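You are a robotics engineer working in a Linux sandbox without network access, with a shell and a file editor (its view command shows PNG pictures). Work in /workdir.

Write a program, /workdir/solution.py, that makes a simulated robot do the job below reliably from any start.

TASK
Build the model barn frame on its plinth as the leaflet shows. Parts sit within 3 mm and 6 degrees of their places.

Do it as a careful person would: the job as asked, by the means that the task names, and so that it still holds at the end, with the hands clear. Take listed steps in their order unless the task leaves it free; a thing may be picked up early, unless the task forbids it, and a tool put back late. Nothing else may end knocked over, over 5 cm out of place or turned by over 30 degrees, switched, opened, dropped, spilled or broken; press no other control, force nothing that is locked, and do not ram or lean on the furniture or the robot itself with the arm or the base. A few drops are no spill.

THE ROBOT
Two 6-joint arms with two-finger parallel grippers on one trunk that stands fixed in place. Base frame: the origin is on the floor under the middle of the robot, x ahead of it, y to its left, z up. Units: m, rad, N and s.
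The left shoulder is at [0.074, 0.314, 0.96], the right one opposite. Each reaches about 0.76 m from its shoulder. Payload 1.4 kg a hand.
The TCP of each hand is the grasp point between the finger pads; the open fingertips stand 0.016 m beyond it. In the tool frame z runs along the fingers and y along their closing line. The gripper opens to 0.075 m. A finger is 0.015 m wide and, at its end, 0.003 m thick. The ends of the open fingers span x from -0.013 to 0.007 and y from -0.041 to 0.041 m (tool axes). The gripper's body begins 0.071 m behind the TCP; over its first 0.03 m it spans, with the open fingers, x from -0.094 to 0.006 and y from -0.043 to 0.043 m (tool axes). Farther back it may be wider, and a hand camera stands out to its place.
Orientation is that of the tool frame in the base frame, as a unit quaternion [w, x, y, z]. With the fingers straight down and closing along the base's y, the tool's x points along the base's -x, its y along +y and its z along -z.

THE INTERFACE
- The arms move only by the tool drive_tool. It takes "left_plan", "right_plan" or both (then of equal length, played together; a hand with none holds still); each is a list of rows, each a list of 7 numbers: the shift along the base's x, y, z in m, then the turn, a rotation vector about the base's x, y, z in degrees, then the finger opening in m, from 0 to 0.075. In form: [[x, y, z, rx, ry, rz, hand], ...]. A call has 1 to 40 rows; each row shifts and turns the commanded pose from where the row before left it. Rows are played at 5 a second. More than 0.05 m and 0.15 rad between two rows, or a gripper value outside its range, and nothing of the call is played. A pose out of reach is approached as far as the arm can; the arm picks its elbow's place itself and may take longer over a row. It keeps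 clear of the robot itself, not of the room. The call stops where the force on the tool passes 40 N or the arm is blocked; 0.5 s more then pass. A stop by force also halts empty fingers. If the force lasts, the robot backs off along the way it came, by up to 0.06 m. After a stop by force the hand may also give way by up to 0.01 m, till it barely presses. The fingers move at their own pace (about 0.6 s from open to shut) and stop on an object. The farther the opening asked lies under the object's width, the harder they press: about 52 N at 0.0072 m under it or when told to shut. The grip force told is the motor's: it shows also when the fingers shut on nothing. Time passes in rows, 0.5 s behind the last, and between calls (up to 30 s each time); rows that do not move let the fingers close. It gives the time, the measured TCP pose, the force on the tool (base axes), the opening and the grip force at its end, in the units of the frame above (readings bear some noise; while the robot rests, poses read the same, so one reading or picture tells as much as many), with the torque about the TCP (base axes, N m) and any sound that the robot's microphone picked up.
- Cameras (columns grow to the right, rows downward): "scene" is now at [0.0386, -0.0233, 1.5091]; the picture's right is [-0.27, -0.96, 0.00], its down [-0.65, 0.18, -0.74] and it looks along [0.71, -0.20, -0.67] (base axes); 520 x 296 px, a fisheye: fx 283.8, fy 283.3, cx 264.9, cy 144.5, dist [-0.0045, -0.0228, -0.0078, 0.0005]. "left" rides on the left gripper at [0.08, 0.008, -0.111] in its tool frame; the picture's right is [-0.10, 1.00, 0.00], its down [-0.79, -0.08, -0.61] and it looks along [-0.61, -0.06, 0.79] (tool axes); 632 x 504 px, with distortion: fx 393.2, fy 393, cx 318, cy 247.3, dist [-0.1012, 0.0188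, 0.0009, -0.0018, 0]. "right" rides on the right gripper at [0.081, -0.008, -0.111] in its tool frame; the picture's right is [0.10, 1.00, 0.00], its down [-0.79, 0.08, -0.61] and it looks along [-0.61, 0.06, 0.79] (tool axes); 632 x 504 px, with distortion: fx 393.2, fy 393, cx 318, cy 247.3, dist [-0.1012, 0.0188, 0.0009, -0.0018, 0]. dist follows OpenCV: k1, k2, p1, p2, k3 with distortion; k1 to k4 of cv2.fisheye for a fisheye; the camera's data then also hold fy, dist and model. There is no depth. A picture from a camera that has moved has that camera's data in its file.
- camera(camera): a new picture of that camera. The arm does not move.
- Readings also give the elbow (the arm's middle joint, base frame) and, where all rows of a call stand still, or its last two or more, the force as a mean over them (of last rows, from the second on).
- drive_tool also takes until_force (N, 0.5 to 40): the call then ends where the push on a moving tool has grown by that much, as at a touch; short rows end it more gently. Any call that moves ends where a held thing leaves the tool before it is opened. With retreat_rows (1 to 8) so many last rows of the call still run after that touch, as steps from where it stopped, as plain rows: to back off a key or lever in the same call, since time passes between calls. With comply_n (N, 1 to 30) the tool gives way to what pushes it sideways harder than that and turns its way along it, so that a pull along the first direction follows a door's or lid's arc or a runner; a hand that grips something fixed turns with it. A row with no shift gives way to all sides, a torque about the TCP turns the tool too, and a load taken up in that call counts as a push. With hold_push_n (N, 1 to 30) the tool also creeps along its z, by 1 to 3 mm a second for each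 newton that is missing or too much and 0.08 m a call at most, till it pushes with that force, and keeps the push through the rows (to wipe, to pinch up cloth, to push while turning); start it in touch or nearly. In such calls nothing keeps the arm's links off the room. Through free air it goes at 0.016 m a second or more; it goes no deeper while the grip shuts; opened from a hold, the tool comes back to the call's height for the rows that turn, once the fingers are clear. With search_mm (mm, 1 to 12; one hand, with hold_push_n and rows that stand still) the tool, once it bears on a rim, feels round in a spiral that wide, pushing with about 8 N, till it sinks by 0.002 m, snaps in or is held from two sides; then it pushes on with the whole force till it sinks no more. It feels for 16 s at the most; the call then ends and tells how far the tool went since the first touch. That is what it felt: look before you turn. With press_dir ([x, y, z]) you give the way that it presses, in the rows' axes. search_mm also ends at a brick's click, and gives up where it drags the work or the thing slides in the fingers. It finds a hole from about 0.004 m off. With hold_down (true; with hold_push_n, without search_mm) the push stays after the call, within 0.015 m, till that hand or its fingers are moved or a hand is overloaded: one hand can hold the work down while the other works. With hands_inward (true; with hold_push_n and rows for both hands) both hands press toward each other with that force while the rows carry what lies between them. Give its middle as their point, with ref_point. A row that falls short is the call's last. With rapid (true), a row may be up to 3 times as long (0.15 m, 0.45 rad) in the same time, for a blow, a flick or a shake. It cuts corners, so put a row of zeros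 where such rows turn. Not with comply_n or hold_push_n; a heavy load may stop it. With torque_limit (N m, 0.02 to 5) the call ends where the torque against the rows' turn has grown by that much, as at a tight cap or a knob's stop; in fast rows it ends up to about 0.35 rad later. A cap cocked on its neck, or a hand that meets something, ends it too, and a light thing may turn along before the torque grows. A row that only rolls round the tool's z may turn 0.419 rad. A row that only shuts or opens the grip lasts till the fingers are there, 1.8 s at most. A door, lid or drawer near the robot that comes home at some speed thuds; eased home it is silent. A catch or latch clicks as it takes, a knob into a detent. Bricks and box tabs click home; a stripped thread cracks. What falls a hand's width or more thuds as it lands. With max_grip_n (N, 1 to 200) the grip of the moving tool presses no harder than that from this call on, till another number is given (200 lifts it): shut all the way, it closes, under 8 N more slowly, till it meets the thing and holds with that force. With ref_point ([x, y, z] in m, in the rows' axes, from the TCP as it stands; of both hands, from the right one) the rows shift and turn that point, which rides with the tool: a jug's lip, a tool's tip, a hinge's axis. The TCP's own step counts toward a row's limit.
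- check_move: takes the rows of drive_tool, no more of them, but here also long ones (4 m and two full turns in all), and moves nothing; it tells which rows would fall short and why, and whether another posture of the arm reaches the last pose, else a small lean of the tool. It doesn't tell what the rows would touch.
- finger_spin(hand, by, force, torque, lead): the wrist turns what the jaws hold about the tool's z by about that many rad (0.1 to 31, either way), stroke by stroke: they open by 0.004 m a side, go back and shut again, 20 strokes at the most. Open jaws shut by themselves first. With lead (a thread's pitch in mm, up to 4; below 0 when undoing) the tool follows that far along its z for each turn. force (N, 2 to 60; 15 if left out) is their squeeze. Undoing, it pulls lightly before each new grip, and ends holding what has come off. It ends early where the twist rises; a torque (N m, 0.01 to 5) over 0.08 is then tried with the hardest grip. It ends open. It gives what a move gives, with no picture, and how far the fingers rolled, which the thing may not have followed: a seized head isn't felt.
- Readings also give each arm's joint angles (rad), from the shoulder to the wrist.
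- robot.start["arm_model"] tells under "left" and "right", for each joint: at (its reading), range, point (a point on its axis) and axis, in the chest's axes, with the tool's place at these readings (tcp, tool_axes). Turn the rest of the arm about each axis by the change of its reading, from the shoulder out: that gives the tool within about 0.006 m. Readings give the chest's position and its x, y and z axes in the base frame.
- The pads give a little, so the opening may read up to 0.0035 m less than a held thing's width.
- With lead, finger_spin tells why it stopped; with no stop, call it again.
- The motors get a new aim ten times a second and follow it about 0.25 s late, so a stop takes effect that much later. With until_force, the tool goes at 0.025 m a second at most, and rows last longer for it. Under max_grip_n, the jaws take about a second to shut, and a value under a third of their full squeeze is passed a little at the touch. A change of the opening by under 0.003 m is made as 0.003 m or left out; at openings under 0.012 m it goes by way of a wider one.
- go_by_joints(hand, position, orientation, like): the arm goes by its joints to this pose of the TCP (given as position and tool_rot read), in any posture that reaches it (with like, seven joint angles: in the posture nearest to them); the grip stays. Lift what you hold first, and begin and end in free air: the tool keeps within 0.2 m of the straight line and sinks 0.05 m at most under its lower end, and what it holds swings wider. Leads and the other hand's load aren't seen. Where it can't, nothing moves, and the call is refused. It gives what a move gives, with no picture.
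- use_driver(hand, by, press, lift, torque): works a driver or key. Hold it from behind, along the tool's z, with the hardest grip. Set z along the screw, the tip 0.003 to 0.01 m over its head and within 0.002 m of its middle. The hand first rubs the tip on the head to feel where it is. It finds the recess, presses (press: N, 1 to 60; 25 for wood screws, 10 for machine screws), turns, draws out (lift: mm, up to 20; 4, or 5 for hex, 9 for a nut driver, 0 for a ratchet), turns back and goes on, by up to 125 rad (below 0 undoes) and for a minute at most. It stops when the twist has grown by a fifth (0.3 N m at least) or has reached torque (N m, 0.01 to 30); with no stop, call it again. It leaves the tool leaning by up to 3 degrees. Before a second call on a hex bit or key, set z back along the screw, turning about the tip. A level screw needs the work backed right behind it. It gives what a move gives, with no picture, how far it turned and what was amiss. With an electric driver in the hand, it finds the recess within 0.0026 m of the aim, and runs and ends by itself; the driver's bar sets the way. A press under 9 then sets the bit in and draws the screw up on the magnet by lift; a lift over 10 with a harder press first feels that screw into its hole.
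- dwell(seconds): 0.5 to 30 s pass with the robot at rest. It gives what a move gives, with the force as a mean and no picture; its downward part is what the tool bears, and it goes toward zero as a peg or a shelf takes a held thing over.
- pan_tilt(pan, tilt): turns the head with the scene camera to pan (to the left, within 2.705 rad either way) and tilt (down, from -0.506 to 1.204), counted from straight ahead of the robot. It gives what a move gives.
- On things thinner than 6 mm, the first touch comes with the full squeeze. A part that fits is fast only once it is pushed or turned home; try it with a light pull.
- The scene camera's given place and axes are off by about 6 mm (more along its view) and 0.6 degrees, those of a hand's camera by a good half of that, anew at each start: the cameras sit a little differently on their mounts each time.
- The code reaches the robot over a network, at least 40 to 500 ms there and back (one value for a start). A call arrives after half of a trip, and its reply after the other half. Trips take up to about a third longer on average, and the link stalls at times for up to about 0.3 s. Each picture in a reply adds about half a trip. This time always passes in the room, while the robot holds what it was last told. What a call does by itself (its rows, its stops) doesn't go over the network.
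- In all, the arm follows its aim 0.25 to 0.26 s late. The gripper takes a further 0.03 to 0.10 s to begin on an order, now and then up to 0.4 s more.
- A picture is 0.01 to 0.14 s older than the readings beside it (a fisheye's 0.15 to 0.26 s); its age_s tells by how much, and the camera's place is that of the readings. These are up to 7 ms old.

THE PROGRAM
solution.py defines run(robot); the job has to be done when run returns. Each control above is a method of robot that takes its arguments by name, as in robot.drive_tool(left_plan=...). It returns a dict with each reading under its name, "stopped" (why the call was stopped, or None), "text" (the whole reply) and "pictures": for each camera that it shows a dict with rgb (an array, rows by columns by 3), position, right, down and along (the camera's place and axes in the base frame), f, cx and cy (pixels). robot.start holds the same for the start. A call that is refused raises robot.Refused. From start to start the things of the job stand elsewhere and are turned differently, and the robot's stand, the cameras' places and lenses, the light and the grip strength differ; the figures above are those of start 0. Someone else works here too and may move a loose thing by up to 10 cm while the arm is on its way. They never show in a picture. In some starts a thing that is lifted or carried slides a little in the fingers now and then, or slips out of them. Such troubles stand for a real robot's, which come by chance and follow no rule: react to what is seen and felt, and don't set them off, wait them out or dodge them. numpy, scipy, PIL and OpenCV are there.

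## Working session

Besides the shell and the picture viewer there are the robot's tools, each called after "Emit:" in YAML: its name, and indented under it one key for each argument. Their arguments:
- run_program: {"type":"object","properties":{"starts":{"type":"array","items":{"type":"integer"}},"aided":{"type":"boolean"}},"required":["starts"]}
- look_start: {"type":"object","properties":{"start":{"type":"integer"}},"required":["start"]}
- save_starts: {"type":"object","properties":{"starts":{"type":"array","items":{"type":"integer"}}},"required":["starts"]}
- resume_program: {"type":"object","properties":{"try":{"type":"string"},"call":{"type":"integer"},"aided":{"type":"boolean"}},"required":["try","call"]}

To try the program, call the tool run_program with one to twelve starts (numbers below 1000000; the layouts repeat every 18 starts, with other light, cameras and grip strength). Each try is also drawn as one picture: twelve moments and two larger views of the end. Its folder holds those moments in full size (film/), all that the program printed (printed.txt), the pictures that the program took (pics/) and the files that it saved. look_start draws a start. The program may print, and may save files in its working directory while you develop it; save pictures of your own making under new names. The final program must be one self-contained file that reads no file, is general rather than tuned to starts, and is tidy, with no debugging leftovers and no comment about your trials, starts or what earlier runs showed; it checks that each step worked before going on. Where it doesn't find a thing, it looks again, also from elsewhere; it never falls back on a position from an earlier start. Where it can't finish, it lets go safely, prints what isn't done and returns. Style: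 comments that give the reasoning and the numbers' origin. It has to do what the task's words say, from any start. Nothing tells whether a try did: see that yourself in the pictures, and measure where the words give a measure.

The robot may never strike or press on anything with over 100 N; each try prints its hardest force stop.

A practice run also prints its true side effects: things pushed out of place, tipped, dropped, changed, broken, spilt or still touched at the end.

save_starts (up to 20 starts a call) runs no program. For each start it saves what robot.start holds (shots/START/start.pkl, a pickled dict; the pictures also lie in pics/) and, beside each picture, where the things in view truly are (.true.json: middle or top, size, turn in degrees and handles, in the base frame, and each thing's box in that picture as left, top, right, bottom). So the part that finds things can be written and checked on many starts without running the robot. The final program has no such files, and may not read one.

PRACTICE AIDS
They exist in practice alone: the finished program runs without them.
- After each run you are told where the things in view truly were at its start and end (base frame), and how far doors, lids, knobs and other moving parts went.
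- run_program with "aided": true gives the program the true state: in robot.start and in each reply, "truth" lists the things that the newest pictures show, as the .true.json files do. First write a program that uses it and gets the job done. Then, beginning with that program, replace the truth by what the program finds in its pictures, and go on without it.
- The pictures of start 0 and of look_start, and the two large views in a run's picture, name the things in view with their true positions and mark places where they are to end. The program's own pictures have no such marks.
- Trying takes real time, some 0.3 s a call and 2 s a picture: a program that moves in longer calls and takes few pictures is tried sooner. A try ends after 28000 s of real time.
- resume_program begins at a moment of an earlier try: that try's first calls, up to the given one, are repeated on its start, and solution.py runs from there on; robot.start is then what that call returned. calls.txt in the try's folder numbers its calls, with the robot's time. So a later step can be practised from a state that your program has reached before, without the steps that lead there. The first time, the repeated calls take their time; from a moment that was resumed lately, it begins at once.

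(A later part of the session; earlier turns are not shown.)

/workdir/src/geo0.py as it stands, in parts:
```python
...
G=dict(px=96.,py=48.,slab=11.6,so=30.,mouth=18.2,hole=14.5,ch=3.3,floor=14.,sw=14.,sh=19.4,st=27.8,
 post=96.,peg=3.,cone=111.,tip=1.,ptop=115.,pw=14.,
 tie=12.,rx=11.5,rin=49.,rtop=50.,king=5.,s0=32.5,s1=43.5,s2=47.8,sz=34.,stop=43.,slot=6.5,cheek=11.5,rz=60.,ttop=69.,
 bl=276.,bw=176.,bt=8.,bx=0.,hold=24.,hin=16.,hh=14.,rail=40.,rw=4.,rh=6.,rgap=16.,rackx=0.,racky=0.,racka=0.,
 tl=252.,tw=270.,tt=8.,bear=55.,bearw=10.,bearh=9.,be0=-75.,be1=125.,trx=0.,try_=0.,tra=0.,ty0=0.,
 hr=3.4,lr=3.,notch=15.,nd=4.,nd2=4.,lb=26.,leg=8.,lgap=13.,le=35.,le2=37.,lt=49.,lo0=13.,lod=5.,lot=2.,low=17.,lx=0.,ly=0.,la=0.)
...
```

```bash
cd /workdir; cat src/kin.py src/dev.py
```

```text
import numpy as np, pickle, cv2
from scipy.spatial.transform import Rotation as Rot
DOWN=np.diag([-1.,1,-1])
def q2R(q): return Rot.from_quat([q[1],q[2],q[3],q[0]]).as_matrix()
def rot(ax,deg): return Rot.from_euler(ax,deg,degrees=True).as_matrix()
def rv(R): return Rot.from_matrix(R).as_rotvec()
def ev(w): return Rot.from_rotvec(w).as_matrix()
BASE={'left':np.array([0.06,0.3,0.96]),'right':np.array([0.06,-0.3,0.96])}
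L1,L2,L3,BEND=0.264,0.2522,0.0739,0.2402
WR=np.array([-0.044,0,-0.1664])
LO=np.array([-2.583,-1.536,0.035,-1.536,-1.536,-2.059]);HI=np.array([2.583,2.059,3.054,1.536,1.536,2.059])
def Rz(a): c,s=np.cos(a),np.sin(a); return np.array([[c,-s,0],[s,c,0],[0,0,1]])
def Ry(a): c,s=np.cos(a),np.sin(a); return np.array([[c,0,s],[0,1,0],[-s,0,c]])
def Rx(a): c,s=np.cos(a),np.sin(a); return np.array([[1,0,0],[0,c,-s],[0,s,c]])
def fk(h,q):
    A=Rz(q[0]); p=BASE[h]+0.02*A[:,0]
    p=p+L1*(A@Ry(q[1]))[:,2]+L2*(A@Ry(q[1]+q[2]-BEND))[:,2]
    B=A@Ry(q[1]+q[2]+q[3]); p=p+L3*B[:,2]
    R=B@Rx(q[4])@Rz(q[5])
    return p-R@WR,R
def ik(h,p,R):
    W=p+R@WR-BASE[h]; az=np.arctan2(W[1],W[0]); A=Rz(az); M=A.T@R; W=A.T@W
    q5=-np.arcsin(np.clip(M[1,2],-1,1)); a3=np.arctan2(M[0,2],M[2,2])%(2*np.pi); q6=np.arctan2(M[1,0],M[1,1])
    r=W[0]-0.02-L3*np.sin(a3); z=W[2]-L3*np.cos(a3); d=np.hypot(r,z)
    c=(d*d-L1*L1-L2*L2)/(2*L1*L2)
    e=np.arccos(np.clip(c,-1,1)); a1=np.arctan2(r,z)-np.arctan2(L2*np.sin(e),L1+L2*np.cos(e))
    q=np.array([az,a1,e+BEND,a3-a1-e-BEND,q5,q6])
    m=min((q-LO).min(),(HI-q).min(),(L1+L2-d)*10)
    return q,m
def joints(r,h):
    a=np.array(r[h+'_joint angles']); s=1 if h=='right' else -1
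    return np.array([s*a[0],a[1],a[3],a[4],s*(a[5]-np.pi/2),s*a[6]])
class Bot:
    def __init__(s,robot):
        s.robot=robot; s.r=robot.start; s.log=[]
        s.cmd={h:(np.array(s.r[h+'_position']),q2R(s.r[h+'_tool_rot'])) for h in BASE}
        s.g={h:s.r[h+'_grip_width'] for h in BASE}; s.truth=robot.start.get('truth')
    def pose(s,h): return np.array(s.r[h+'_position']),q2R(s.r[h+'_tool_rot'])
    def path(s,h,poses,g=None,rest=2,**kw):
        g=min(0.075,s.g[h] if g is None else g); s.g[h]=g
        rows=[]; p0,R0=s.cmd[h]
        for p,R in poses:
            rows.append([float(x) for x in list(p-p0)+list(np.degrees(rv(R@R0.T)))+[g]]); p0,R0=p,R
        rows+=[[0]*6+[g]]*rest
        for i in range(0,len(rows),40):
            s.r=r=s.robot.drive_tool(**{h+'_plan':rows[i:i+40]},**kw)
            bad=[(k,v) for k,v in r.items() if 'reach' in k]
            if bad or r['stopped']: print('!!',h,r['stopped'],bad,r['text'][-400:] if r['stopped'] else ''); s.cmd[h]=s.pose(h); break
        else: s.cmd[h]=(p0,R0)
        s.log.append(dict(kind='move',h=h,cmd=s.cmd[h],r=r))
        return r
    def line(s,h,p,R,g=None,step=0.03,**kw):
        p0,R0=s.cmd[h]; p=np.array(p,float); w=rv(R@R0.T)
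        n=int(max(np.linalg.norm(p-p0)/step,np.linalg.norm(w)/0.1))+1
        return s.path(h,[(p0+(p-p0)*k/n,ev(w*k/n)@R0) for k in range(1,n+1)],g,**kw)
    def jmove(s,h,p,R,g=None,**kw):
        q0,_=ik(h,*s.cmd[h]); q1,m=ik(h,np.array(p,float),R)
        if m<0.02: print('unreachable',h,np.round(p,3),q1.round(2),m); return None
        n=int(np.abs(q1-q0).sum()/0.1)+1
        return s.path(h,[fk(h,q0+(q1-q0)*k/n) for k in range(1,n+1)],g,**kw)
    def pic(s,h,tag=''):
        r=s.robot.camera(camera=h); s.truth=r.get('truth'); s.log.append(dict(kind='pic',h=h,r=s.r,pic=r['pictures'][h],truth=s.truth,tag=tag,cmd=s.cmd.get(h))); return r['pictures'][h]
    def lookpose(s,tgt,dist,pitch,yaw=0,row=110,roll=0):
        R=rot('z',yaw)@rot('y',-pitch)@DOWN@rot('z',roll)
        al=np.array([-0.61,0,0.79]); dn=np.array([-0.79,0,-0.61])
        v=al+dn*(row-247)/393; v/=np.linalg.norm(v)
        return np.array(tgt)-R@(np.array([0.08,0,-0.111])+dist*v),R
    def look(s,h,*a,**k):
        if s.jmove(h,*s.lookpose(*a,**k)): s.pic(h)
    def thing(s,name,i=0): return [t for t in s.truth if t['name']==name][i]
    def save(s): pickle.dump(s.log,open('log.pkl','wb'))
```

```bash
cd /workdir; cat src/vis0.py src/fit0.py
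```

```text
from scipy.spatial import ConvexHull
def T4(R=np.eye(3),p=(0,0,0)):
    T=np.eye(4); T[:3,:3]=R; T[:3,3]=p; return T
def inv(T): return T4(T[:3,:3].T,-T[:3,:3].T@T[:3,3])
def ap(T,P): return np.asarray(P)@T[:3,:3].T+T[:3,3]
def step(d): return T4(ev(d[3:]),d[:3])
def box(x0,x1,y0,y1,z0,z1): return np.array([[x,y,z] for x in (x0,x1) for y in (y0,y1) for z in (z0,z1)],float)
def cbox(x,y,z0,z1,at=(0,0)): return box(at[0]-x/2,at[0]+x/2,at[1]-y/2,at[1]+y/2,z0,z1)
def prism(xz,w): return np.array([[x,y,z] for x,z in xz for y in (-w/2,w/2)],float)
def lathe(rz,at=(0,0),n=12):
    a=np.arange(n)*2*np.pi/n
    return np.array([[at[0]+r*np.cos(t),at[1]+r*np.sin(t),z] for r,z in rz for t in a])
def turned(P,k): return P@Rz(k*np.pi/2).T
class Shape:
    def __init__(s,solids,gap=0.002):
        s.solids=[]; V=[];ia=[];ib=[];fr=[]; n=0
        for P,mat in solids:
            P=np.asarray(P,float)/1000; H=ConvexHull(P)
            eq=H.equations; _,first,face=np.unique(np.round(eq/[1e-3,1e-3,1e-3,1e-5])+0.,axis=0,return_index=True,return_inverse=True)
            c=(P.min(0)+P.max(0))/2
            s.solids.append((eq[first],c,np.linalg.norm(P-c,axis=1).max(),mat))
            for i,nb in enumerate(H.neighbors):
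                for j in nb:
                    if j>i and eq[i,:3]@eq[j,:3]<0.9999:
                        a,b=np.intersect1d(H.simplices[i],H.simplices[j]); k=max(1,int(round(np.linalg.norm(P[a]-P[b])/gap)))
                        ia+=[n+a]*k; ib+=[n+b]*k; fr+=list((np.arange(k)+.5)/k)
            V.append(P); n+=len(P)
        s.V=np.vstack(V); s.ia,s.ib,s.fr=np.array(ia),np.array(ib),np.array(fr)[:,None]
        s.pts=s.V[s.ia]*(1-s.fr)+s.V[s.ib]*s.fr
        s.tan=s.V[s.ib]-s.V[s.ia]; s.tan/=np.linalg.norm(s.tan,axis=1)[:,None]
class View:
    def __init__(s,pic):
        s.T=T4(Rot.from_matrix(np.c_[pic['right'],pic['down'],pic['along']]).as_matrix(),pic['position']); s.T0=s.T.copy()
        s.f=np.array([pic['f'],pic['fy']]); s.c=np.array([pic['cx'],pic['cy']]); s.k=np.array(pic['dist'],float); s.fish=pic['model']=='fisheye'
        s.rgb=pic['rgb']; s.size=np.array(s.rgb.shape[1::-1])
        s.img=cv2.GaussianBlur(s.rgb.astype(np.float32),(0,0),0.7); s.log=np.log(s.img+12)
    def pix(s,X):
        x=X[...,:2]/np.maximum(X[...,2:],1e-3); r2=(x*x).sum(-1,keepdims=True); k=s.k
        if s.fish:
            r=np.sqrt(r2)+1e-9; t=np.arctan(r); t2=t*t
            x=x*t*(1+t2*(k[0]+t2*(k[1]+t2*(k[2]+t2*k[3]))))/r
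        else:
            a,b=x[...,:1],x[...,1:]; r2=np.minimum(r2,4)
            x=x*(1+r2*(k[0]+r2*(k[1]+r2*k[4])))+np.concatenate([2*k[2]*a*b+k[3]*(r2+2*a*a),k[2]*(r2+2*b*b)+2*k[3]*a*b],-1)
        return x*s.f+s.c
    def project(s,P): return s.pix(ap(inv(s.T),P))
    def ray(s,uv):
        uv=np.asarray(uv,float).reshape(-1,1,2); K=np.array([[s.f[0],0,s.c[0]],[0,s.f[1],s.c[1]],[0,0,1]])
        x=cv2.fisheye.undistortPoints(uv,K,s.k) if s.fish else cv2.undistortPointsIter(uv,K,s.k,None,None,(3,30,1e-6))
        return np.c_[x[:,0],np.ones(len(x))]
    def onplane(s,uv,z):
        d=s.ray(uv)@s.T[:3,:3].T; return s.T[:3,3]+d*((z-s.T[2,3])/d[:,2])[:,None]
def cast(items,D):
    """items: (shape, pose in the camera frame); D: rays"""
    D=D/np.linalg.norm(D,axis=1)[:,None]; n=len(D)
    depth=np.full(n,9.); who=np.full(n,-1); mat=np.full(n,-1); nor=np.zeros((n,3))
    for i,(shape,T) in enumerate(items):
        d=D@T[:3,:3]; o=-T[:3,:3].T@T[:3,3]
        for eq,c,r,m in shape.solids:
            v=c-o; L2=v@v-r*r
            k=np.nonzero(d@v>np.sqrt(L2))[0] if L2>0 else np.arange(n)
            if not len(k): continue
            den=d[k]@eq[:,:3].T; t=-(eq[:,:3]@o+eq[:,3])/np.where(np.abs(den)<1e-12,1e-12,den)
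            tin=np.where(den<0,t,-9); f=tin.argmax(1); tin=tin.max(1)
            hit=(tin<np.where(den<0,9,t).min(1))&(tin>0)&(tin<depth[k]); k=k[hit]
            depth[k]=tin[hit]; who[k]=i; mat[k]=m; nor[k]=eq[f[hit],:3]@T[:3,:3].T
    return depth,who,mat,nor
def edges(view,items,use,minpx=2.5):
    """visible edge samples of items[i], i in use"""
    own=np.concatenate([np.full(len(items[i][0].pts),i) for i in use]); idx=np.concatenate([np.arange(len(items[i][0].pts)) for i in use])
    X=np.vstack([ap(items[i][1],items[i][0].pts) for i in use]); Tn=np.vstack([items[i][0].tan@items[i][1][:3,:3].T for i in use])
    uv=view.pix(X); ok=(X[:,2]>0.02)&(uv>4).all(1)&(uv<view.size-5).all(1)&(np.abs(X[:,:2])<2*X[:,2:]).all(1)
    own,idx,X,Tn,uv=own[ok],idx[ok],X[ok],Tn[ok],uv[ok]
    r=np.linalg.norm(X,axis=1); U=X/r[:,None]; S=np.cross(U,Tn); sl=np.linalg.norm(S,axis=1); S/=sl[:,None]+1e-9
    e=0.5/view.f[0]; n=len(X)
    d,w,m,N=cast(items,np.vstack([U+e*S,U-e*S])); da,db=d[:n],d[n:]
    tol=0.0004+4*e*r
    on=(np.minimum(da,db)>r-tol)&(((np.abs(da-r)<tol)&(w[:n]==own))|((np.abs(db-r)<tol)&(w[n:]==own)))
    cosn=(N[:n]*N[n:]).sum(1); jump=np.abs(da-db)>0.003+2*tol
    ok=on&(sl>0.15)&((m[:n]!=m[n:])|(cosn<0.82)|jump)
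    t=view.pix(X+1e-4*Tn)-uv; nrm=np.c_[t[:,1],-t[:,0]]/(np.linalg.norm(t,axis=1)[:,None]+1e-12)
    nrm*=np.sign(((view.pix(X+1e-4*S)-uv)*nrm).sum(1))[:,None]
    E=dict(own=own,idx=idx,X=X,uv=uv,n=nrm,ma=m[:n],mb=m[n:],na=N[:n],nb=N[n:],cos=cosn,wa=w[:n],wb=w[n:])
    k=np.nonzero(ok)[0]
    cell=np.c_[np.floor(uv[k]/minpx),np.round(np.arctan2(nrm[k,1],nrm[k,0])%np.pi/0.8)]
    k=k[np.sort(np.unique(cell,axis=0,return_index=True)[1])]
    return {a:v[k] for a,v in E.items()}
def profile(view,E,L,ds=0.5):
    ts=np.arange(-L-1,L+1+1e-6,ds); t=np.c_[-E['n'][:,1],E['n'][:,0]]; P=0
    for a in (-1.2,0,1.2):
        m=((E['uv']+a*t)[:,None]+ts[None,:,None]*E['n'][:,None]).astype(np.float32)
        P=P+cv2.remap(view.img,m[...,0],m[...,1],cv2.INTER_LINEAR,borderMode=cv2.BORDER_REPLICATE)/3
    k=int(round(1/ds)); return ts[k:-k],P[:,2*k:]-P[:,:-2*k],(P[:,2*k:]+P[:,:-2*k])/2
def jac(view,E,F):
    """normal shift per twist given in frame F (pose in the camera frame)"""
    X=E['X']; G=np.stack([((view.pix(X+1e-5*a)-view.pix(X-1e-5*a))*E['n']).sum(1)/2e-5 for a in np.eye(3)],1)
    return np.c_[G@F[:3,:3],np.cross(X-F[:3,3],G)@F[:3,:3]]
def draw(view,E,sc=2,gam=0.7,box=None,col=(0,0,255)):
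    im=((view.rgb[...,::-1]/255.)**gam*255).astype(np.uint8); im=cv2.resize(im,None,fx=sc,fy=sc,interpolation=cv2.INTER_CUBIC)
    for p in E['uv']: 
        x,y=np.round((p+.5)*sc-.5).astype(int); im[y:y+max(1,sc//2),x:x+max(1,sc//2)]=col
    if not view.fish: im=im[::-1,::-1]
    if box is not None: im=im[box[1]*sc:box[3]*sc,box[0]*sc:box[2]*sc]
    return np.ascontiguousarray(im)
def ridges(view):
    if hasattr(view,'rid'): return view.rid
    gx=cv2.Sobel(view.log,cv2.CV_32F,1,0)/4; gy=cv2.Sobel(view.log,cv2.CV_32F,0,1)/4
    a,b,c=[cv2.GaussianBlur(v.mean(2),(0,0),0.8) for v in (gx*gx,gy*gy,gx*gy)]
    ang=0.5*np.arctan2(2*c,a-b); g=np.sqrt(np.hypot(a-b,2*c))
    y,x=np.indices(g.shape,np.float32); dx,dy=np.cos(ang),np.sin(ang)
    top=(g>=cv2.remap(g,x+dx,y+dy,1))&(g>=cv2.remap(g,x-dx,y-dy,1))
    s=top*g*g/(g*g+0.1**2)
    M=[s*np.clip(2*np.cos(2*(ang-k*np.pi/8))-1,0,1) for k in range(8)]
    view.rid={}
    for sg in (2,5):
        out=[]
        for m in M:
            m=m.astype(np.float32); o=0
            for r in (0.5,1,1.5): k=2*int(round(r*sg))+1; o=o+cv2.dilate(m,cv2.getStructuringElement(cv2.MORPH_ELLIPSE,(k,k)))/3
            out.append(cv2.GaussianBlur(o,(0,0),sg/3))
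        view.rid[sg]=np.array(out)
    return view.rid
def coarse(view,E,F,C,rng=np.random.default_rng(0)):
    k=rng.permutation(len(E['X']))[:350]; X=E['X'][k]; uv=E['uv'][k]; n=E['n'][k]
    o=np.round(np.arctan2(n[:,1],n[:,0])/(np.pi/8)).astype(int)%8
    J=np.stack([jac(view,dict(X=X,n=np.tile(a,(len(X),1))),F) for a in np.eye(2)],1)
    w,V=np.linalg.eigh(C); Lc=V*np.sqrt(np.maximum(w,0)); A=(J@Lc).astype(np.float32)
    def score(Z,sg):
        p=np.round(uv+np.einsum('nij,kj->kni',A,Z.astype(np.float32),optimize=True)).astype(int)
        return ridges(view)[sg][o,p[...,1].clip(0,view.size[1]-1),p[...,0].clip(0,view.size[0]-1)].mean(1)-0.002*(Z*Z).sum(1)
    H=np.einsum('nij,nik->jk',A,A)/len(A); w,V=np.linalg.eigh(H); w=np.maximum(w,1e-9)
    Z=rng.normal(size=(4000,6)); s=score(Z,5); Z=Z[np.argsort(-s)[:40]]
    for sg,px in ((5,3),(5,2),(2,1.5),(2,1),(2,0.6),(2,0.4)):
        Zn=Z[:,None]+(rng.normal(size=(len(Z),30,6))*np.minimum(px/np.sqrt(w),0.6))@V.T; Zn[:,0]=Z
        s=score(Zn.reshape(-1,6),sg).reshape(len(Z),30); Z=Zn[np.arange(len(Z)),s.argmax(1)]; s=s.max(1)
    return Lc@Z[s.argmax()],s.max()
def measure(view,E,L,sg):
    ts,D,M=profile(view,E,L); g=np.sqrt((D*D).mean(2)); m=g[:,1:-1]
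    pk=(m>g[:,:-2])&(m>=g[:,2:]); off=0.25*(g[:,:-2]-g[:,2:])/np.minimum(g[:,:-2]-2*m+g[:,2:],-1e-6)
    t=ts[1:-1]+np.where(pk,off,0); m=np.sqrt(((D/(M+12))**2).mean(2))[:,1:-1]; w=pk*m*m/(m*m+0.1**2)*np.exp(-t*t/2/sg**2); k=w.argmax(1); i=np.arange(len(k))
    return t[i,k],w[i,k]
def fitcam(view,things,use,C,held=(),do_coarse=True):
    items=lambda:[(s,inv(view.T)@T) for s,T in things]+list(held)
    s=0
    if do_coarse:
        d,s=coarse(view,edges(view,items(),use),np.eye(4),C); view.T=view.T@inv(step(d))
    for sg in (2.5,1.5,1,1,0.8):
        E=edges(view,items(),use); t,w=measure(view,E,4,sg); J=jac(view,E,np.eye(4)); d=np.zeros(6)
        for _ in range(4):
            ww=w/(1+((t-J@d)/sg*1.5)**2)
            d=np.linalg.solve(J.T@(J*ww[:,None])+np.linalg.inv(C),J.T@(ww*t))
        view.T=view.T@inv(step(d))
    return E,t-J@d,w,s
CC=np.diag([.005]*3+[.035]*3)**2
def refine(views,build,g,names,things_of,rounds=4,verbose=True,sg=1.0,fixcam=False):
    """views: (view, held); build(g)-> list of (solids,pose)"""
    for rd in range(rounds):
        base=[(Shape(s),T) for s,T in build(g)]
        dV=[]
        for nme in names:
            g2=dict(g); g2[nme]+=0.01
            dV.append([(ap(T2,np.vstack([np.asarray(p)/1000 for p,_ in s2]))-ap(T,sh.V))/0.01 for (s2,T2),(sh,T) in zip(build(g2),base)])
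        H=np.eye(len(names))*0.3; b=np.zeros(len(names)); tot=[]
        for v,held,use in views:
            if fixcam:
                E=edges(v,[(s,inv(v.T)@T) for s,T in base]+list(held),use); t,w=measure(v,E,4,sg)
            else: E,t,w,_=fitcam(v,base,use,CC,held,False)
            t,w=measure(v,E,4,sg); w=w/(1+(t/sg)**2)
            J=jac(v,E,np.eye(4)); Gw=J[:,:3]@v.T[:3,:3].T; Jg=np.zeros((len(t),len(names)))
            for i in use:
                k=E['own']==i; sh=base[i][0]; ix=E['idx'][k]
                for j in range(len(names)):
                    d=dV[j][i]; Jg[k,j]=((d[sh.ia[ix]]*(1-sh.fr[ix])+d[sh.ib[ix]]*sh.fr[ix])*Gw[k]).sum(1)
            A=np.c_[Jg,J]; M=A.T@(A*w[:,None]); r=A.T@(w*t); n=len(names)
            K=M[:n,n:]@np.linalg.inv(M[n:,n:]+np.linalg.inv(CC))*(not fixcam)
            H+=M[:n,:n]-K@M[n:,:n]; b+=r[:n]-K@r[n:]; tot.append((w.mean(),np.sqrt((w*t*t).sum()/w.sum())))
        d=np.linalg.solve(H,b)
        for nme,x in zip(names,d): g[nme]+=x*1.3
        if verbose: print(np.mean(tot,0).round(3),{k:round(float(g[k]),2) for k in names})
```

```bash
cd /workdir; cat src/geo0.py; cat g9.py; python -c "
import pickle
print(pickle.load(open('tmp/G.pkl','rb')))"
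```

```text
TABLE,STONE,TRAY,OAK,PINE,RED,BROWN,HOLE,GRIP,SLATE,WHITE=range(11)
G=dict(px=96.,py=48.,slab=11.6,so=30.,mouth=18.2,hole=14.5,ch=3.3,floor=14.,sw=14.,sh=19.4,st=27.8,
 post=96.,peg=3.,cone=111.,tip=1.,ptop=115.,pw=14.,
 tie=12.,rx=11.5,rin=49.,rtop=50.,king=5.,s0=32.5,s1=43.5,s2=47.8,sz=34.,stop=43.,slot=6.5,cheek=11.5,rz=60.,ttop=69.,
 bl=276.,bw=176.,bt=8.,bx=0.,hold=24.,hin=16.,hh=14.,rail=40.,rw=4.,rh=6.,rgap=16.,rackx=0.,racky=0.,racka=0.,
 tl=252.,tw=270.,tt=8.,bear=55.,bearw=10.,bearh=9.,be0=-75.,be1=125.,trx=0.,try_=0.,tra=0.,ty0=0.,
 hr=3.4,lr=3.,notch=15.,nd=4.,nd2=4.,lb=26.,leg=8.,lgap=13.,le=35.,le2=37.,lt=49.,lo0=13.,lod=5.,lot=2.,low=17.,lx=0.,ly=0.,la=0.)
def mirror(P): return np.asarray(P)*[-1,1,1]
def plinth(g):
    S=[(cbox(240,140,0,g['slab']),STONE)]
    o,m,h,t=g['so']/2,g['mouth']/2,g['hole']/2,g['st']
    wall=np.array([[r,s*r,z] for r,z in ((o,g['slab']),(o,t),(m,t),(h,t-g['ch']),(h,g['slab'])) for s in (-1,1)])
    for y in (-g['py'],g['py']):
        for x in (-g['px'],0,g['px']): S+=[(turned(wall,k)+[x,y,0],STONE) for k in range(4)]+[(cbox(g['hole'],g['hole'],5,g['floor'],(x,y)),STONE)]
        for x in (-g['px']/2,g['px']/2): S.append((cbox(g['px']-g['so'],g['sw'],g['slab'],g['sh'],(x,y)),STONE))
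    return S
def post(g): return [(np.vstack([cbox(g['pw'],g['pw'],1.5,g['post']),cbox(11,11,0,1)[::2]]),OAK),(lathe([(g['peg'],g['post']),(g['peg'],g['cone']),(g['tip'],g['ptop'])]),PINE)]
def truss(g):
    out=lambda x:g['tie']+(68-x)*(g['rz']-g['tie'])/(68-g['rx']); inn=lambda x:g['tie']+(g['rin']-x)*(g['rtop']-g['tie'])/(g['rin']-g['king'])
    s0,s1,s2=g['s0'],g['s1'],g['s2']
    H=[[(0,g['rz']),(g['rx'],g['rz']),(s0-1.5,out(s0-1.5)),(s0,out(s0)-3),(s0,inn(s0)),(0,inn(0))],
       [(s0,g['sz']),(s0,inn(s0)),(g['rin'],g['tie']),(68,g['tie']),(s2,out(s2)),(s1-1.5,g['sz'])],
       [(s1,28),(s2,28),(s2,g['stop']),(s1+1.8,g['stop']),(s1,g['stop']-3)],
       [(g['slot'],57),(g['cheek'],57),(g['cheek'],g['ttop']),(g['slot']+1.8,g['ttop']),(g['slot'],g['ttop']-3)]]
    return [(cbox(136,14,0,g['tie']),OAK),(cbox(2*g['king'],14,g['tie'],56),OAK)]+[(f(prism(p,14)),OAK) for p in H for f in (mirror,np.asarray)]
def spot(r,x,z): return lathe([(r,z-1),(r,z+.05)],(x,0)),HOLE
def plate(g): return [(cbox(224,14,0,10),PINE)]+[spot(g['hr'],x,10) for x in (-96,0,96)]
def beam(w,h,n,d,m):
    p=prism([(n/2,d+.5),(n/2,2),(n/2+1.5,0),(116,0),(116,d+.5)],w)
    return [(cbox(232,w,d,h),m),(p,m),(mirror(p),m)]
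def purlin(g): return beam(10,16,g['notch'],g['nd'],RED)
def ridge(g): return beam(12,22,g['notch'],g['nd2'],BROWN)+[spot(g['lr'],0,22)]
def lantern(g):
    b=g['lb']; leg=turned(prism([(g['lgap']/2,g['leg']),(g['lgap']/2,2.5),(g['lgap']/2+1.5,0),(b/2,0),(b/2,g['leg'])],b),1)
    S=[(cbox(b,b,g['leg'],g['le']),WHITE),(leg,WHITE),(turned(leg,2),WHITE),(np.vstack([cbox(30,30,g['le'],g['le2']),[0,0,g['lt']]]),SLATE),(lathe([(1,.5),(2.5,3),(2.5,g['leg'])]),OAK)]
    for k in range(4):
        z=g['lo0']+k*g['lod']; S+=[(turned(cbox(b+.1,g['low'],z,z+g['lot']),j),HOLE) for j in (0,1)]
    return S
def rack(g):
    S=[(cbox(g['bl'],g['bw'],0,g['bt'],(g['bx'],0)),TRAY)]
    wall=box(g['hin']/2,g['hold']/2,-g['hold']/2,g['hold']/2,g['bt'],g['bt']+g['hh'])
    S+=[(turned(wall,k)+[x,y,0],OAK) for k in range(4) for x in (-112,-64) for y in (-55,0,55)]
    S+=[(cbox(g['rw'],g['rail'],g['bt'],g['bt']+g['rh'],(x+s*(g['rgap']+g['rw'])/2,0)),OAK) for x in (0,55,110) for s in (-1,1)]
    return S
def tray(g): return [(cbox(g['tl'],g['tw'],0,g['tt'],(0,g['ty0'])),TRAY)]+[(box(x-g['bearw']/2,x+g['bearw']/2,g['be0'],g['be1'],g['tt'],g['tt']+g['bearh']),OAK) for x in (-g['bear'],g['bear'])]
def fingers(w):
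    f=np.array([[x,y,z] for x,y,z in [(7,0,17),(-13,0,17),(7,5,17),(-13,5,17),(7,0,-72),(-70,0,-72),(7,40,-72),(-70,40,-72)]],float)
    return [((f+[0,w*500-1,0])*[1,s,1],GRIP) for s in (-1,1)]+[(box(-95,7,-70,70,-100,-66),GRIP)]
def scene9(g):
    P=T4(rot('z',-91),[.477,.015,.74]); K=T4(rot('z',g['racka']/2),[.443+g['rackx']/1000,.254+g['racky']/1000,.74]); Y=T4(rot('z',g['tra']/2),[.44+g['trx']/1000,-.275+g['try_']/1000,.74])
    o=[(plinth(g),P),(rack(g),K),(tray(g),Y)]
    o+=[(post(g),K@T4(p=[x,y,.008])) for x in (-.112,-.064) for y in (-.055,0,.055)]+[(truss(g),K@T4(Rz(np.pi/2),[x,0,.008])) for x in (0,.055,.11)]
    o+=[(f(g),Y@T4(p=[0,y,.017])) for f,y in ((plate,.111),(plate,.067),(purlin,.025),(purlin,-.015),(ridge,-.056))]
    return o+[(lantern(g),T4(rot('z',124+g['la']*2),[.431+g['lx']/1000,-.382+g['ly']/1000,.748]))]
for f in ('kin','vis0','geo0','fit0'): exec(open(f'src/{f}.py').read())
np.set_printoptions(suppress=True,linewidth=160)
CAL={h:pickle.load(open(f'tmp/cal9_{h}.pkl','rb')) for h in BASE}
def toolof(l,h):
    q=ik(h,np.array(l['r'][h+'_position']),q2R(l['r'][h+'_tool_rot']))[0]; return T4(*fk(h,q+CAL[h][0])[::-1])
def mk(pic,h):
    v=View(pic); off,M,dM=CAL[h]; t=v.T0@inv(M); q=ik(h,t[:3,3],t[:3,:3])[0]
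    v.tool=T4(*fk(h,q+off)[::-1]); v.T=v.tool@M@dM; v.h=h; return v
L6=[l for l in pickle.load(open('runs/006_start9/log.pkl','rb')) if l['kind']=='pic']
L5=[l for l in pickle.load(open('runs/005_start9/log.pkl','rb')) if l['kind']=='pic']
L4=[dict(h=list(r['pictures'])[0],pic=list(r['pictures'].values())[0]) for r in pickle.load(open('runs/004_start9/log.pkl','rb'))]
def ortho(v,T,u0,u1,w0,w1,sc,grid=10,gam=0.7):
    # plane = T's x (right) and y (up), mm
    U,W=np.meshgrid(np.arange(u0,u1,1/sc),np.arange(w1,w0,-1/sc)); uv=v.project(ap(T,np.stack([U,W,0*U],-1)/1000)).astype(np.float32)
    im=cv2.remap(((v.rgb[...,::-1]/255.)**gam*255).astype(np.uint8),uv[...,0],uv[...,1],cv2.INTER_CUBIC)
    for u in range(int(np.ceil(u0/grid))*grid,int(u1),grid):
        for w in range(int(np.ceil(w0/grid))*grid,int(w1),grid):
            x,y=int((u-u0)*sc),int((w1-w)*sc); cv2.drawMarker(im,(x,y),(0,0,255) if u*w else (255,0,0),0,5)
        cv2.putText(im,str(u),(int((u-u0)*sc)-8,12),0,0.4,(255,255,0))
    for w in range(int(np.ceil(w0/grid))*grid,int(w1),grid): cv2.putText(im,str(w),(0,int((w1-w)*sc)+4),0,0.4,(255,255,0))
    return im
def stack(ims,ax=0):
    H=max(i.shape[0] for i in ims); W=max(i.shape[1] for i in ims)
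    return np.concatenate([np.pad(i,((0,(H-i.shape[0])*ax),(0,(W-i.shape[1])*(1-ax)),(0,0))) for i in ims],ax)
{'px': 96.0, 'py': 48.0, 'slab': np.float64(13.744095737144152), 'so': np.float64(30.08828044309883), 'mouth': np.float64(18.19596844356917), 'hole': np.float64(14.593298136078198), 'ch': np.float64(3.2131783725669143), 'floor': np.float64(13.919408230130315), 'sw': np.float64(13.737138911035073), 'sh': np.float64(21.56964552582798), 'st': np.float64(30.001219290300252), 'post': np.float64(96.25181520200204), 'peg': np.float64(3.103776932512273), 'cone': np.float64(112.68548944492207), 'tip': np.float64(1.1269763759728446), 'ptop': 115.0, 'pw': np.float64(13.99511685645808), 'tie': np.float64(11.840859717780596), 'rx': np.float64(12.010467321782139), 'rin': np.float64(49.633692568806666), 'rtop': np.float64(50.208007866305906), 'king': np.float64(5.0823704480775485), 's0': np.float64(32.71077429745419), 's1': np.float64(43.0369592551258), 's2': np.float64(48.01155302288654), 'sz': np.float64(34.01558470863867), 'stop': np.float64(43.0102511055669), 'slot': np.float64(6.065184131659015), 'cheek': np.float64(12.014616090171028), 'rz': np.float64(60.12909922410645), 'ttop': 69.0, 'bl': np.float64(279.2833224623085), 'bw': np.float64(179.70949138362616), 'bt': 8.0, 'bx': np.float64(-0.1921929504731824), 'hold': np.float64(26.064827716061828), 'hin': np.float64(18.262365620762118), 'hh': np.float64(16.208318601773982), 'rail': np.float64(47.83248588485578), 'rw': np.float64(4.605079479600388), 'rh': np.float64(8.816645701462589), 'rgap': np.float64(16.23549788731278), 'rackx': np.float64(0.5334972790543789), 'racky': np.float64(0.10416497326260075), 'racka': np.float64(-0.5510894228541587), 'tl': np.float64(259.2604223496483), 'tw': np.float64(265.1959427283473), 'tt':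 8.0, 'bear': np.float64(55.02384388696746), 'bearw': np.float64(9.889778346211092), 'bearh': np.float64(8.754624320452626), 'be0': np.float64(-74.84488737462969), 'be1': np.float64(123.90648301801731), 'trx': np.float64(-1.8301923005737495), 'try_': np.float64(0.14925305711848996), 'tra': np.float64(-0.5355471143452781), 'ty0': np.float64(-0.1876137810925136), 'hr': np.float64(3.3447482143880967), 'lr': np.float64(3.409095700903939), 'notch': np.float64(14.912523312370059), 'nd': np.float64(4.173510161934814), 'nd2': np.float64(4.124192937544692), 'lb': np.float64(25.993620408751156), 'leg': np.float64(9.222600472957806), 'lgap': np.float64(12.76021191887515), 'le': np.float64(32.92680908140515), 'le2': np.float64(34.61410056449872), 'lt': np.float64(49.111690448402804), 'lo0': np.float64(13.638722315933876), 'lod': np.float64(3.9953256113974334), 'lot': np.float64(2.0577710468649313), 'low': np.float64(16.022302013550636), 'lx': np.float64(-2.291562284608097), 'ly': np.float64(0.14337041233798742), 'la': np.float64(-0.27318456190225293)}
```

```bash
cd /workdir; cat src/e2.py src/e3.py; cat t2.py; cat ml.py cl.py mont.py; ls runs/006_start9 shots/0 shots/0/pics; cat shots/0/pics/000_scene.true.json | head -c 2500
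```

```text
OFF={'left':np.radians([0.45,0.41,0.25,0.95,0.2,0.58]),'right':np.radians([-0.44,0.19,0.49,0.7,-0.74,-2.9])}
def tgo(b,h,p,R,g=None,line=False,fix=2):
    q,m=ik(h,np.array(p,float),R); q=q-OFF[h]
    if m<0.02: print('UNREACH',h,p,q.round(2),m); return
    (b.line if line else b.jmove)(h,*fk(h,q),g=g)
    for _ in range(fix):
        e=q-joints(b.r,h); qc=ik(h,*b.cmd[h])[0]+e
        b.path(h,[fk(h,qc)])
def tool(yaw,pitch,roll=0): return rot('z',yaw)@rot('y',-pitch)@DOWN@rot('z',roll)
def grab(b,h,p,R,g,up=0.07):
    p=np.array(p)
    tgo(b,h,p+[0,0,up],R,g,fix=0); tgo(b,h,p+[0,0,0.02],R,line=True); tgo(b,h,p,R,line=True); b.pic(h,'pre')
    b.path(h,[],g=0.0,rest=7,max_grip_n=20); print('grip',b.r[h+'_grip_width'],b.r[h+'_gripper_force']); b.pic(h,'shut')
    b.line(h,b.cmd[h][0]+[0,0,up],b.cmd[h][1],step=0.01); b.pic(h,'lifted')
def drop(b,h,p,R,g,up=0.07):
    p=np.array(p)
    tgo(b,h,p+[0,0,up],R,fix=0); tgo(b,h,p+[0,0,0.02],R,line=True); tgo(b,h,p+[0,0,0.001],R,line=True,fix=1)
    b.path(h,[],g=g,rest=5); b.line(h,b.cmd[h][0]+[0,0,up],b.cmd[h][1])
def show(b,h,poses,off):
    o='left' if h=='right' else 'right'; s=1 if h=='left' else -1
    for yaw,pitch,roll in poses:
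        R=tool(s*yaw,pitch,s*roll); c=np.array([0.45,0.03*s,0.95])
        tgo(b,h,c-R@off,R,fix=0)
        p,Ro=b.lookpose(c,0.185,55,s*55,row=130)
        tgo(b,o,p,Ro,fix=0); b.pic(o,'show'); 
    b.pic(h,'own')
    tgo(b,o,[0.3,-s*0.3,0.98],DOWN,fix=0)
def run(robot):
    b=Bot(robot)
    b.jmove('right',[0.30,-0.35,0.98],DOWN)
    b.jmove('left',[0.28,0.45,0.98],DOWN)
    for w in (0.075,0.05,0.03,0.014,0.0):
        for h in BASE:
            b.path(h,[],g=w,rest=5); b.pic(h,'fingers')
    b.path('right',[],g=0.075,rest=3)
    for a in (dict(yaw=80,pitch=30),dict(yaw=50,pitch=20),dict(yaw=100,pitch=10)):
        b.look('right',[0.42,0.23,0.79],0.26,a['pitch'],a['yaw'],140)
    b.jmove('right',[0.35,-0.3,0.98],DOWN)
    p=[0.443,0.254,0.812]
    grab(b,'left',p,tool(0,0),0.05,up=0.13)
    show(b,'left',[(-125,0,0),(-100,30,0),(-60,70,0),(-30,60,0)],np.array([0,0,0.035]))
    drop(b,'left',p,tool(0,0),0.05,up=0.13)
    p=[0.331,0.199,0.835]
    grab(b,'left',p,tool(0,10),0.04,up=0.13)
    show(b,'left',[(-60,0,0),(-60,60,0)],np.array([0,0,0.05]))
    drop(b,'left',[0.477-0.048,0.015+0.096,0.84],tool(-1,10),0.04)
    tgo(b,'left',[0.3,0.3,0.98],DOWN,g=0.075,fix=0)
    for p in ([0.44,-0.331,0.773],[0.44,-0.25,0.769],[0.44,-0.164,0.768]):
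        grab(b,'right',p,tool(0,0),0.035,up=0.15)
        show(b,'right',[(-130,0,0),(-60,60,90)],np.array([0,0,0.0]))
        drop(b,'right',p,tool(0,0),0.035,up=0.15)
    p=[0.431,-0.382,0.785]
    grab(b,'right',p,tool(34,0),0.06,up=0.15)
    show(b,'right',[(-130,0,0),(-40,0,0),(-60,70,0),(-80,80,0)],np.array([0,0,0.02]))
    drop(b,'right',p,tool(34,0),0.06,up=0.15)
    p=np.array([0.477-0.048,0.015-0.096,0.768])
    tgo(b,'right',p+[0,0,0.08],tool(0,0),0.06); tgo(b,'right',p,tool(0,0),line=True); b.path('right',[],g=0.0,rest=7,max_grip_n=40)
    for k in range(4):
        r=b.line('right',b.cmd['right'][0]+[-0.025,0.01,0],b.cmd['right'][1],step=0.005); print(r['right_force'],r['right_position'])
    b.path('right',[],g=0.06,rest=5); b.line('right',b.cmd['right'][0]+[0,0,0.1],b.cmd['right'][1]); b.pic('scene')
    b.save()
OFF={'left':np.radians([0.45,0.41,0.25,0.95,0.2,0.58]),'right':np.radians([-0.44,0.19,0.49,0.7,-0.74,-2.9])}
def tgo(b,h,p,R,g=None,line=False,fix=2):
    q,m=ik(h,np.array(p,float),R); q=q-OFF[h]
    if m<0.02: print('UNREACH',h,p,q.round(2),m); return
    (b.line if line else b.jmove)(h,*fk(h,q),g=g)
    for _ in range(fix):
        e=q-joints(b.r,h); qc=ik(h,*b.cmd[h])[0]+e
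        b.path(h,[fk(h,qc)])
def tool(yaw,pitch,roll=0): return rot('z',yaw)@rot('y',-pitch)@DOWN@rot('z',roll)
def grab(b,h,p,R,g,up=0.07):
    p=np.array(p)
    tgo(b,h,p+[0,0,up],R,g,fix=0); tgo(b,h,p+[0,0,0.02],R,line=True); tgo(b,h,p,R,line=True); b.pic(h,'pre')
    b.path(h,[],g=0.0,rest=7,max_grip_n=20); print('grip',b.r[h+'_grip_width'],b.r[h+'_gripper_force']); b.pic(h,'shut')
    b.line(h,b.cmd[h][0]+[0,0,up],b.cmd[h][1],step=0.01); b.pic(h,'lifted')
def drop(b,h,p,R,g,up=0.07):
    p=np.array(p)
    tgo(b,h,p+[0,0,up],R,fix=0); tgo(b,h,p+[0,0,0.02],R,line=True); tgo(b,h,p+[0,0,0.001],R,line=True,fix=1)
    b.path(h,[],g=g,rest=5); b.line(h,b.cmd[h][0]+[0,0,up],b.cmd[h][1])
def show(b,h,poses,off):
    o='left' if h=='right' else 'right'; s=1 if h=='left' else -1
    for yaw,pitch,roll in poses:
        R=tool(s*yaw,pitch,s*roll); c=np.array([0.45,0.03*s,0.95])
        tgo(b,h,c-R@off,R,fix=0)
        p,Ro=b.lookpose(c,0.185,55,s*55,row=130)
        tgo(b,o,p,Ro,fix=0); b.pic(o,'show'); 
    b.pic(h,'own')
    tgo(b,o,[0.3,-s*0.3,0.98],DOWN,fix=0)

def run(robot):
    b=Bot(robot)
    b.jmove('right',[0.30,-0.35,0.98],DOWN)
    b.jmove('left',[0.28,0.45,0.98],DOWN)
    h='right'
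    def rep(t):
        b.pic('scene'); t=b.thing('barn plinth'); r=b.r
        print(t['centre'],t['yaw'],t['tilt'],'F',r[h+'_force'],r[h+'_torque'],'lag',np.round(1000*(b.cmd[h][0]-b.pose(h)[0])),np.round(1000*(ik(h,*b.cmd[h])[0]-joints(r,h))))
    p=np.array([0.477-0.048,0.016,0.772])
    tgo(b,h,p+[0,0,0.08],tool(0,0),0.06); tgo(b,h,p,tool(0,0),line=True); b.path(h,[],g=0.0,rest=7,max_grip_n=60); print(b.r['right_grip_width']); rep(0)
    b.line(h,b.cmd[h][0]+[0,0,0.01],b.cmd[h][1],step=0.005); rep(0)
    for k in range(4):
        b.line(h,b.cmd[h][0]+[-0.025,0,0],b.cmd[h][1],step=0.005); rep(0)
    for k in range(3):
        b.line(h,b.cmd[h][0]+[0,-0.005,0],rot('z',20)@b.cmd[h][1],step=0.005); rep(0)
    for k in range(3):
        b.line(h,b.cmd[h][0]+[0,0,0.015],b.cmd[h][1],step=0.005); rep(0)
    b.line(h,b.cmd[h][0]+[0,0,-0.05],b.cmd[h][1],step=0.005); rep(0)
    b.path(h,[],g=0.06,rest=5); b.line(h,b.cmd[h][0]+[0,0,0.1],b.cmd[h][1]); rep(0)
    b.save()
for f in ('kin','vis0'): exec(open(f'src/{f}.py').read())
from scipy.optimize import least_squares
log=pickle.load(open('tmp/cal9.pkl','rb'))
np.set_printoptions(suppress=True,linewidth=160)
def grav(h,q):
    # gravity torque per joint from point masses
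    def U(q):
        A=Rz(q[0]); e=L1*np.cos(q[1]); w=e+L2*np.cos(q[1]+q[2]-BEND); p,R=fk(h,q)
        return 1.0*e+0.9*w+0.9*((p+R@[-0.03,0,-0.11])[2])
    return np.array([-(U(q+1e-4*a)-U(q))/1e-4*9.81 for a in np.eye(6)])
for h in BASE:
    L=[l for l in log if l['h']==h]
    Q=[joints(l['r'],h) for l in L]; tools=[T4(q2R(l['r'][h+'_tool_rot']),l['r'][h+'_position']) for l in L]
    mounts=[inv(t)@l['T0'] for t,l in zip(tools,L)]
    print('mount sd',np.std([m[:3,3] for m in mounts],0)*1000,np.degrees(np.std([rv(m[:3,:3]@mounts[0][:3,:3].T) for m in mounts],0)))
    D=[inv(T4(*fk(h,q)[::-1]))@t for q,t in zip(Q,tools)]
    print('fk-tool',np.std([d[:3,3] for d in D],0)*1000,np.degrees(np.std([rv(d[:3,:3]) for d in D],0)))
    D=[inv(T4(*fk(h,q)[::-1]))@l['T0'] for q,l in zip(Q,L)]
    print('fk-cam',np.std([d[:3,3] for d in D],0)*1000,np.degrees(np.std([rv(d[:3,:3]@D[0][:3,:3].T) for d in D],0)))
    M=T4(Rot.from_matrix([m[:3,:3] for m in mounts]).mean().as_matrix(),np.mean([m[:3,3] for m in mounts],0))
    Q=[ik(h,(l['T0']@inv(M))[:3,3],(l['T0']@inv(M))[:3,:3])[0] for l in L]
    Gs=[grav(h,q) for q in Q]; S=[np.tanh((ik(h,*l['cmd'])[0]-q)/0.005) for l,q in zip(L,Q)]
    for mode in range(4):
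        def res(x):
            out=[]
            for q,l,g,s in zip(Q,L,Gs,S):
                p,R=fk(h,q+x[:6]+(mode in(1,2))*x[12:18]*g+(mode==2)*x[21:27]*s+(mode==3)*(x[12:18]*np.sin(q)+x[21:27]*np.cos(q)))
                W=T4(Rz(x[20]),[x[18],x[19],0]); c=T4(p=[.477,.015,0])
                T=c@W@inv(c)@T4(R,p)@M@step(x[6:12]); D=inv(T@inv(M))@l['T']@inv(M)
                out+=list(D[:3,3]*1000)+list(rv(D[:3,:3])*200)
            return np.r_[out,0.5*x/np.r_[[.03]*6,[.003]*3,[.007]*3,[.02]*6,.0005,.0005,.005,[.01]*6]]
        r=least_squares(res,np.zeros(27)); e=r.fun[:-27].reshape(-1,6); x=r.x
        print(h,mode,'mm',e[:,:3].std(0).round(2),'deg',np.degrees(e[:,3:].std(0)/200).round(2)); print('   off',np.degrees(x[:6]).round(2),'mount',(x[6:9]*1000).round(1),np.degrees(x[9:12]).round(2),'flex',np.degrees(x[12:18]).round(2),'play',np.degrees(x[21:]).round(2))
        if mode==0: pickle.dump((x[:6],M,step(x[6:12])),open(f'tmp/cal9_{h}.pkl','wb'))
import cv2, numpy as np, sys, pickle
# ml.py run tagregex cols scale [from to]
import re
log=[l for l in pickle.load(open(sys.argv[1]+'/log.pkl','rb')) if l['kind']=='pic']
cols,sc=int(sys.argv[3]),float(sys.argv[4]); ims=[]
for i,l in enumerate(log):
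    if not re.fullmatch(sys.argv[2],l['tag']): continue
    im=l['pic']['rgb'][...,::-1]
    if l['h']!='scene': im=im[::-1,::-1]
    im=((im/255.)**0.75*255).astype(np.uint8)
    im=cv2.resize(im,(int(632*sc),int(504*sc)),interpolation=cv2.INTER_AREA)
    cv2.putText(im,f"{i} {l['h']} {l['tag']}",(3,14),0,0.5,(0,255,255),1); ims.append(im)
if len(sys.argv)>5: ims=ims[int(sys.argv[5]):int(sys.argv[6])]
while len(ims)%cols: ims.append(ims[0]*0)
cv2.imwrite('tmp/a.png',np.vstack([np.hstack(ims[i:i+cols]) for i in range(0,len(ims),cols)]))
import cv2, numpy as np, sys, pickle
# cl.py run scale gamma i:x0,y0,x1,y1 ...  ('/' starts a new row)
log=[l for l in pickle.load(open(sys.argv[1]+'/log.pkl','rb')) if l['kind']=='pic']
sc,gam=float(sys.argv[2]),float(sys.argv[3]); rows=[[]]
for a in sys.argv[4:]:
    if a=='/': rows.append([]); continue
    f,b=a.split(':'); x0,y0,x1,y1=map(int,b.split(',')); l=log[int(f)]
    im=l['pic']['rgb'][...,::-1]
    if l['h']!='scene': im=im[::-1,::-1]
    im=((im[y0:y1,x0:x1]/255.)**gam*255).astype(np.uint8)
    rows[-1].append(cv2.resize(im,None,fx=sc,fy=sc,interpolation=cv2.INTER_CUBIC))
R=[np.hstack([np.pad(i,((0,max(j.shape[0] for j in r)-i.shape[0]),(0,4),(0,0))) for i in r]) for r in rows]
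cv2.imwrite('tmp/b.png',np.vstack([np.pad(r,((0,4),(0,max(j.shape[1] for j in R)-r.shape[1]),(0,0))) for r in R]))
import cv2, numpy as np, sys, glob
# usage: mont.py out cols scale files...
out,cols,sc=sys.argv[1],int(sys.argv[2]),float(sys.argv[3])
ims=[]
for f in sys.argv[4:]:
    im=cv2.imread(f)
    if 'left' in f or 'right' in f: im=im[::-1,::-1]
    im=cv2.resize(im,(int(632*sc),int(504*sc)),interpolation=cv2.INTER_CUBIC if sc>1 else cv2.INTER_AREA)
    cv2.putText(im,f.split('/')[-1],(3,14),0,0.5,(0,255,255),1); ims.append(im)
while len(ims)%cols: ims.append(ims[0]*0)
cv2.imwrite(out,np.vstack([np.hstack(ims[i:i+cols]) for i in range(0,len(ims),cols)]))
runs/006_start9:
calls.txt
film
film.png
log.pkl
pics
printed.txt
solution.py

shots/0:
pics
start.pkl

shots/0/pics:
000_left.json
000_left.png
000_left.true.json
000_right.json
000_right.png
000_right.true.json
000_scene.json
000_scene.png
000_scene.true.json
{"time_s": 0.0, "things": [{"name": "barn plinth", "centre": [0.561, 0.108, 0.755], "size": [0.24, 0.14, 0.03], "yaw": -97.0, "tilt": 0, "foot_top_z": [0.74, 0.77], "box": [141, 196, 220, 249]}, {"name": "barn post", "centre": [0.433, 0.42, 0.805], "size": [0.014, 0.014, 0.115], "yaw": -90.0, "tilt": 0, "foot_top_z": [0.748, 0.863], "box": [76, 252, 95, 270]}, {"name": "barn post", "centre": [0.433, 0.365, 0.805], "size": [0.014, 0.014, 0.115], "yaw": -90.0, "tilt": 0, "foot_top_z": [0.748, 0.863], "box": [91, 250, 110, 269]}, {"name": "barn post", "centre": [0.432, 0.31, 0.805], "size": [0.014, 0.014, 0.115], "yaw": -90.0, "tilt": 0, "foot_top_z": [0.748, 0.863], "box": [107, 248, 125, 267]}, {"name": "barn post", "centre": [0.481, 0.419, 0.805], "size": [0.014, 0.014, 0.115], "yaw": -90.0, "tilt": 0, "foot_top_z": [0.748, 0.863], "box": [77, 238, 95, 257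]}, {"name": "barn post", "centre": [0.481, 0.364, 0.805], "size": [0.014, 0.014, 0.115], "yaw": -90.0, "tilt": 0, "foot_top_z": [0.748, 0.863], "box": [92, 236, 109, 256]}, {"name": "barn post", "centre": [0.48, 0.309, 0.805], "size": [0.014, 0.014, 0.115], "yaw": -90.0, "tilt": 0, "foot_top_z": [0.748, 0.863], "box": [108, 234, 125, 253]}, {"name": "wall plate", "centre": [0.547, -0.069, 0.762], "size": [0.224, 0.014, 0.01], "yaw": -4.0, "tilt": 0, "foot_top_z": [0.757, 0.767], "box": [228, 184, 243, 244]}, {"name": "wall plate", "centre": [0.544, -0.113, 0.762], "size": [0.224, 0.014, 0.01], "yaw": -4.0, "tilt": 0, "foot_top_z": [0.757, 0.767], "box": [251, 231, 258, 242]}, {"name": "roof truss", "centre": [0.545, 0.364, 0.782], "size": [0.136, 0.014, 0.069], "yaw": -90.0, "tilt": 0, "foot_top_z": [0.748, 0.817], "box": [89, 222, 129, 248]}, {"name": "roof truss", "centre": [0.6, 0.364, 0.782], "size": [0.136, 0.014, 0.069], "yaw": -90.0, "tilt": 0, "foot_top_z": [0.748, 0.817], "box": [90, 209, 129, 233]}, {"name": "roof truss", "centre": [0.655, 0.364, 0.782], "size": [0.136, 0.014, 0.069], "yaw": -90.0, "tilt": 0, "foot_top_z": [0.748, 0.817], "box": [92, 196, 129, 220]}, {"name": "roof purlin", "centre": [0.542, -0.155, 0.765], "size": [0.232, 0.01, 0.016], "yaw": -4.0, "tilt": 0, "foot_top_z": [0.757, 0.773]}, {"name": "roof purlin", "centre": [0.539, -0.195, 0.765], "size": [0.232, 0.01, 0.016], "yaw": -4.0, "tilt": 0, "foot_top_z": [0.757, 0.773]}, {"name": "ridge beam", "centre": [0.536, -0.235, 0.768], "size": [0.232, 0.012, 0.022], "yaw": -4.0, "tilt": 0, "foot_top_z": [0.757, 0.779], "box": 
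```

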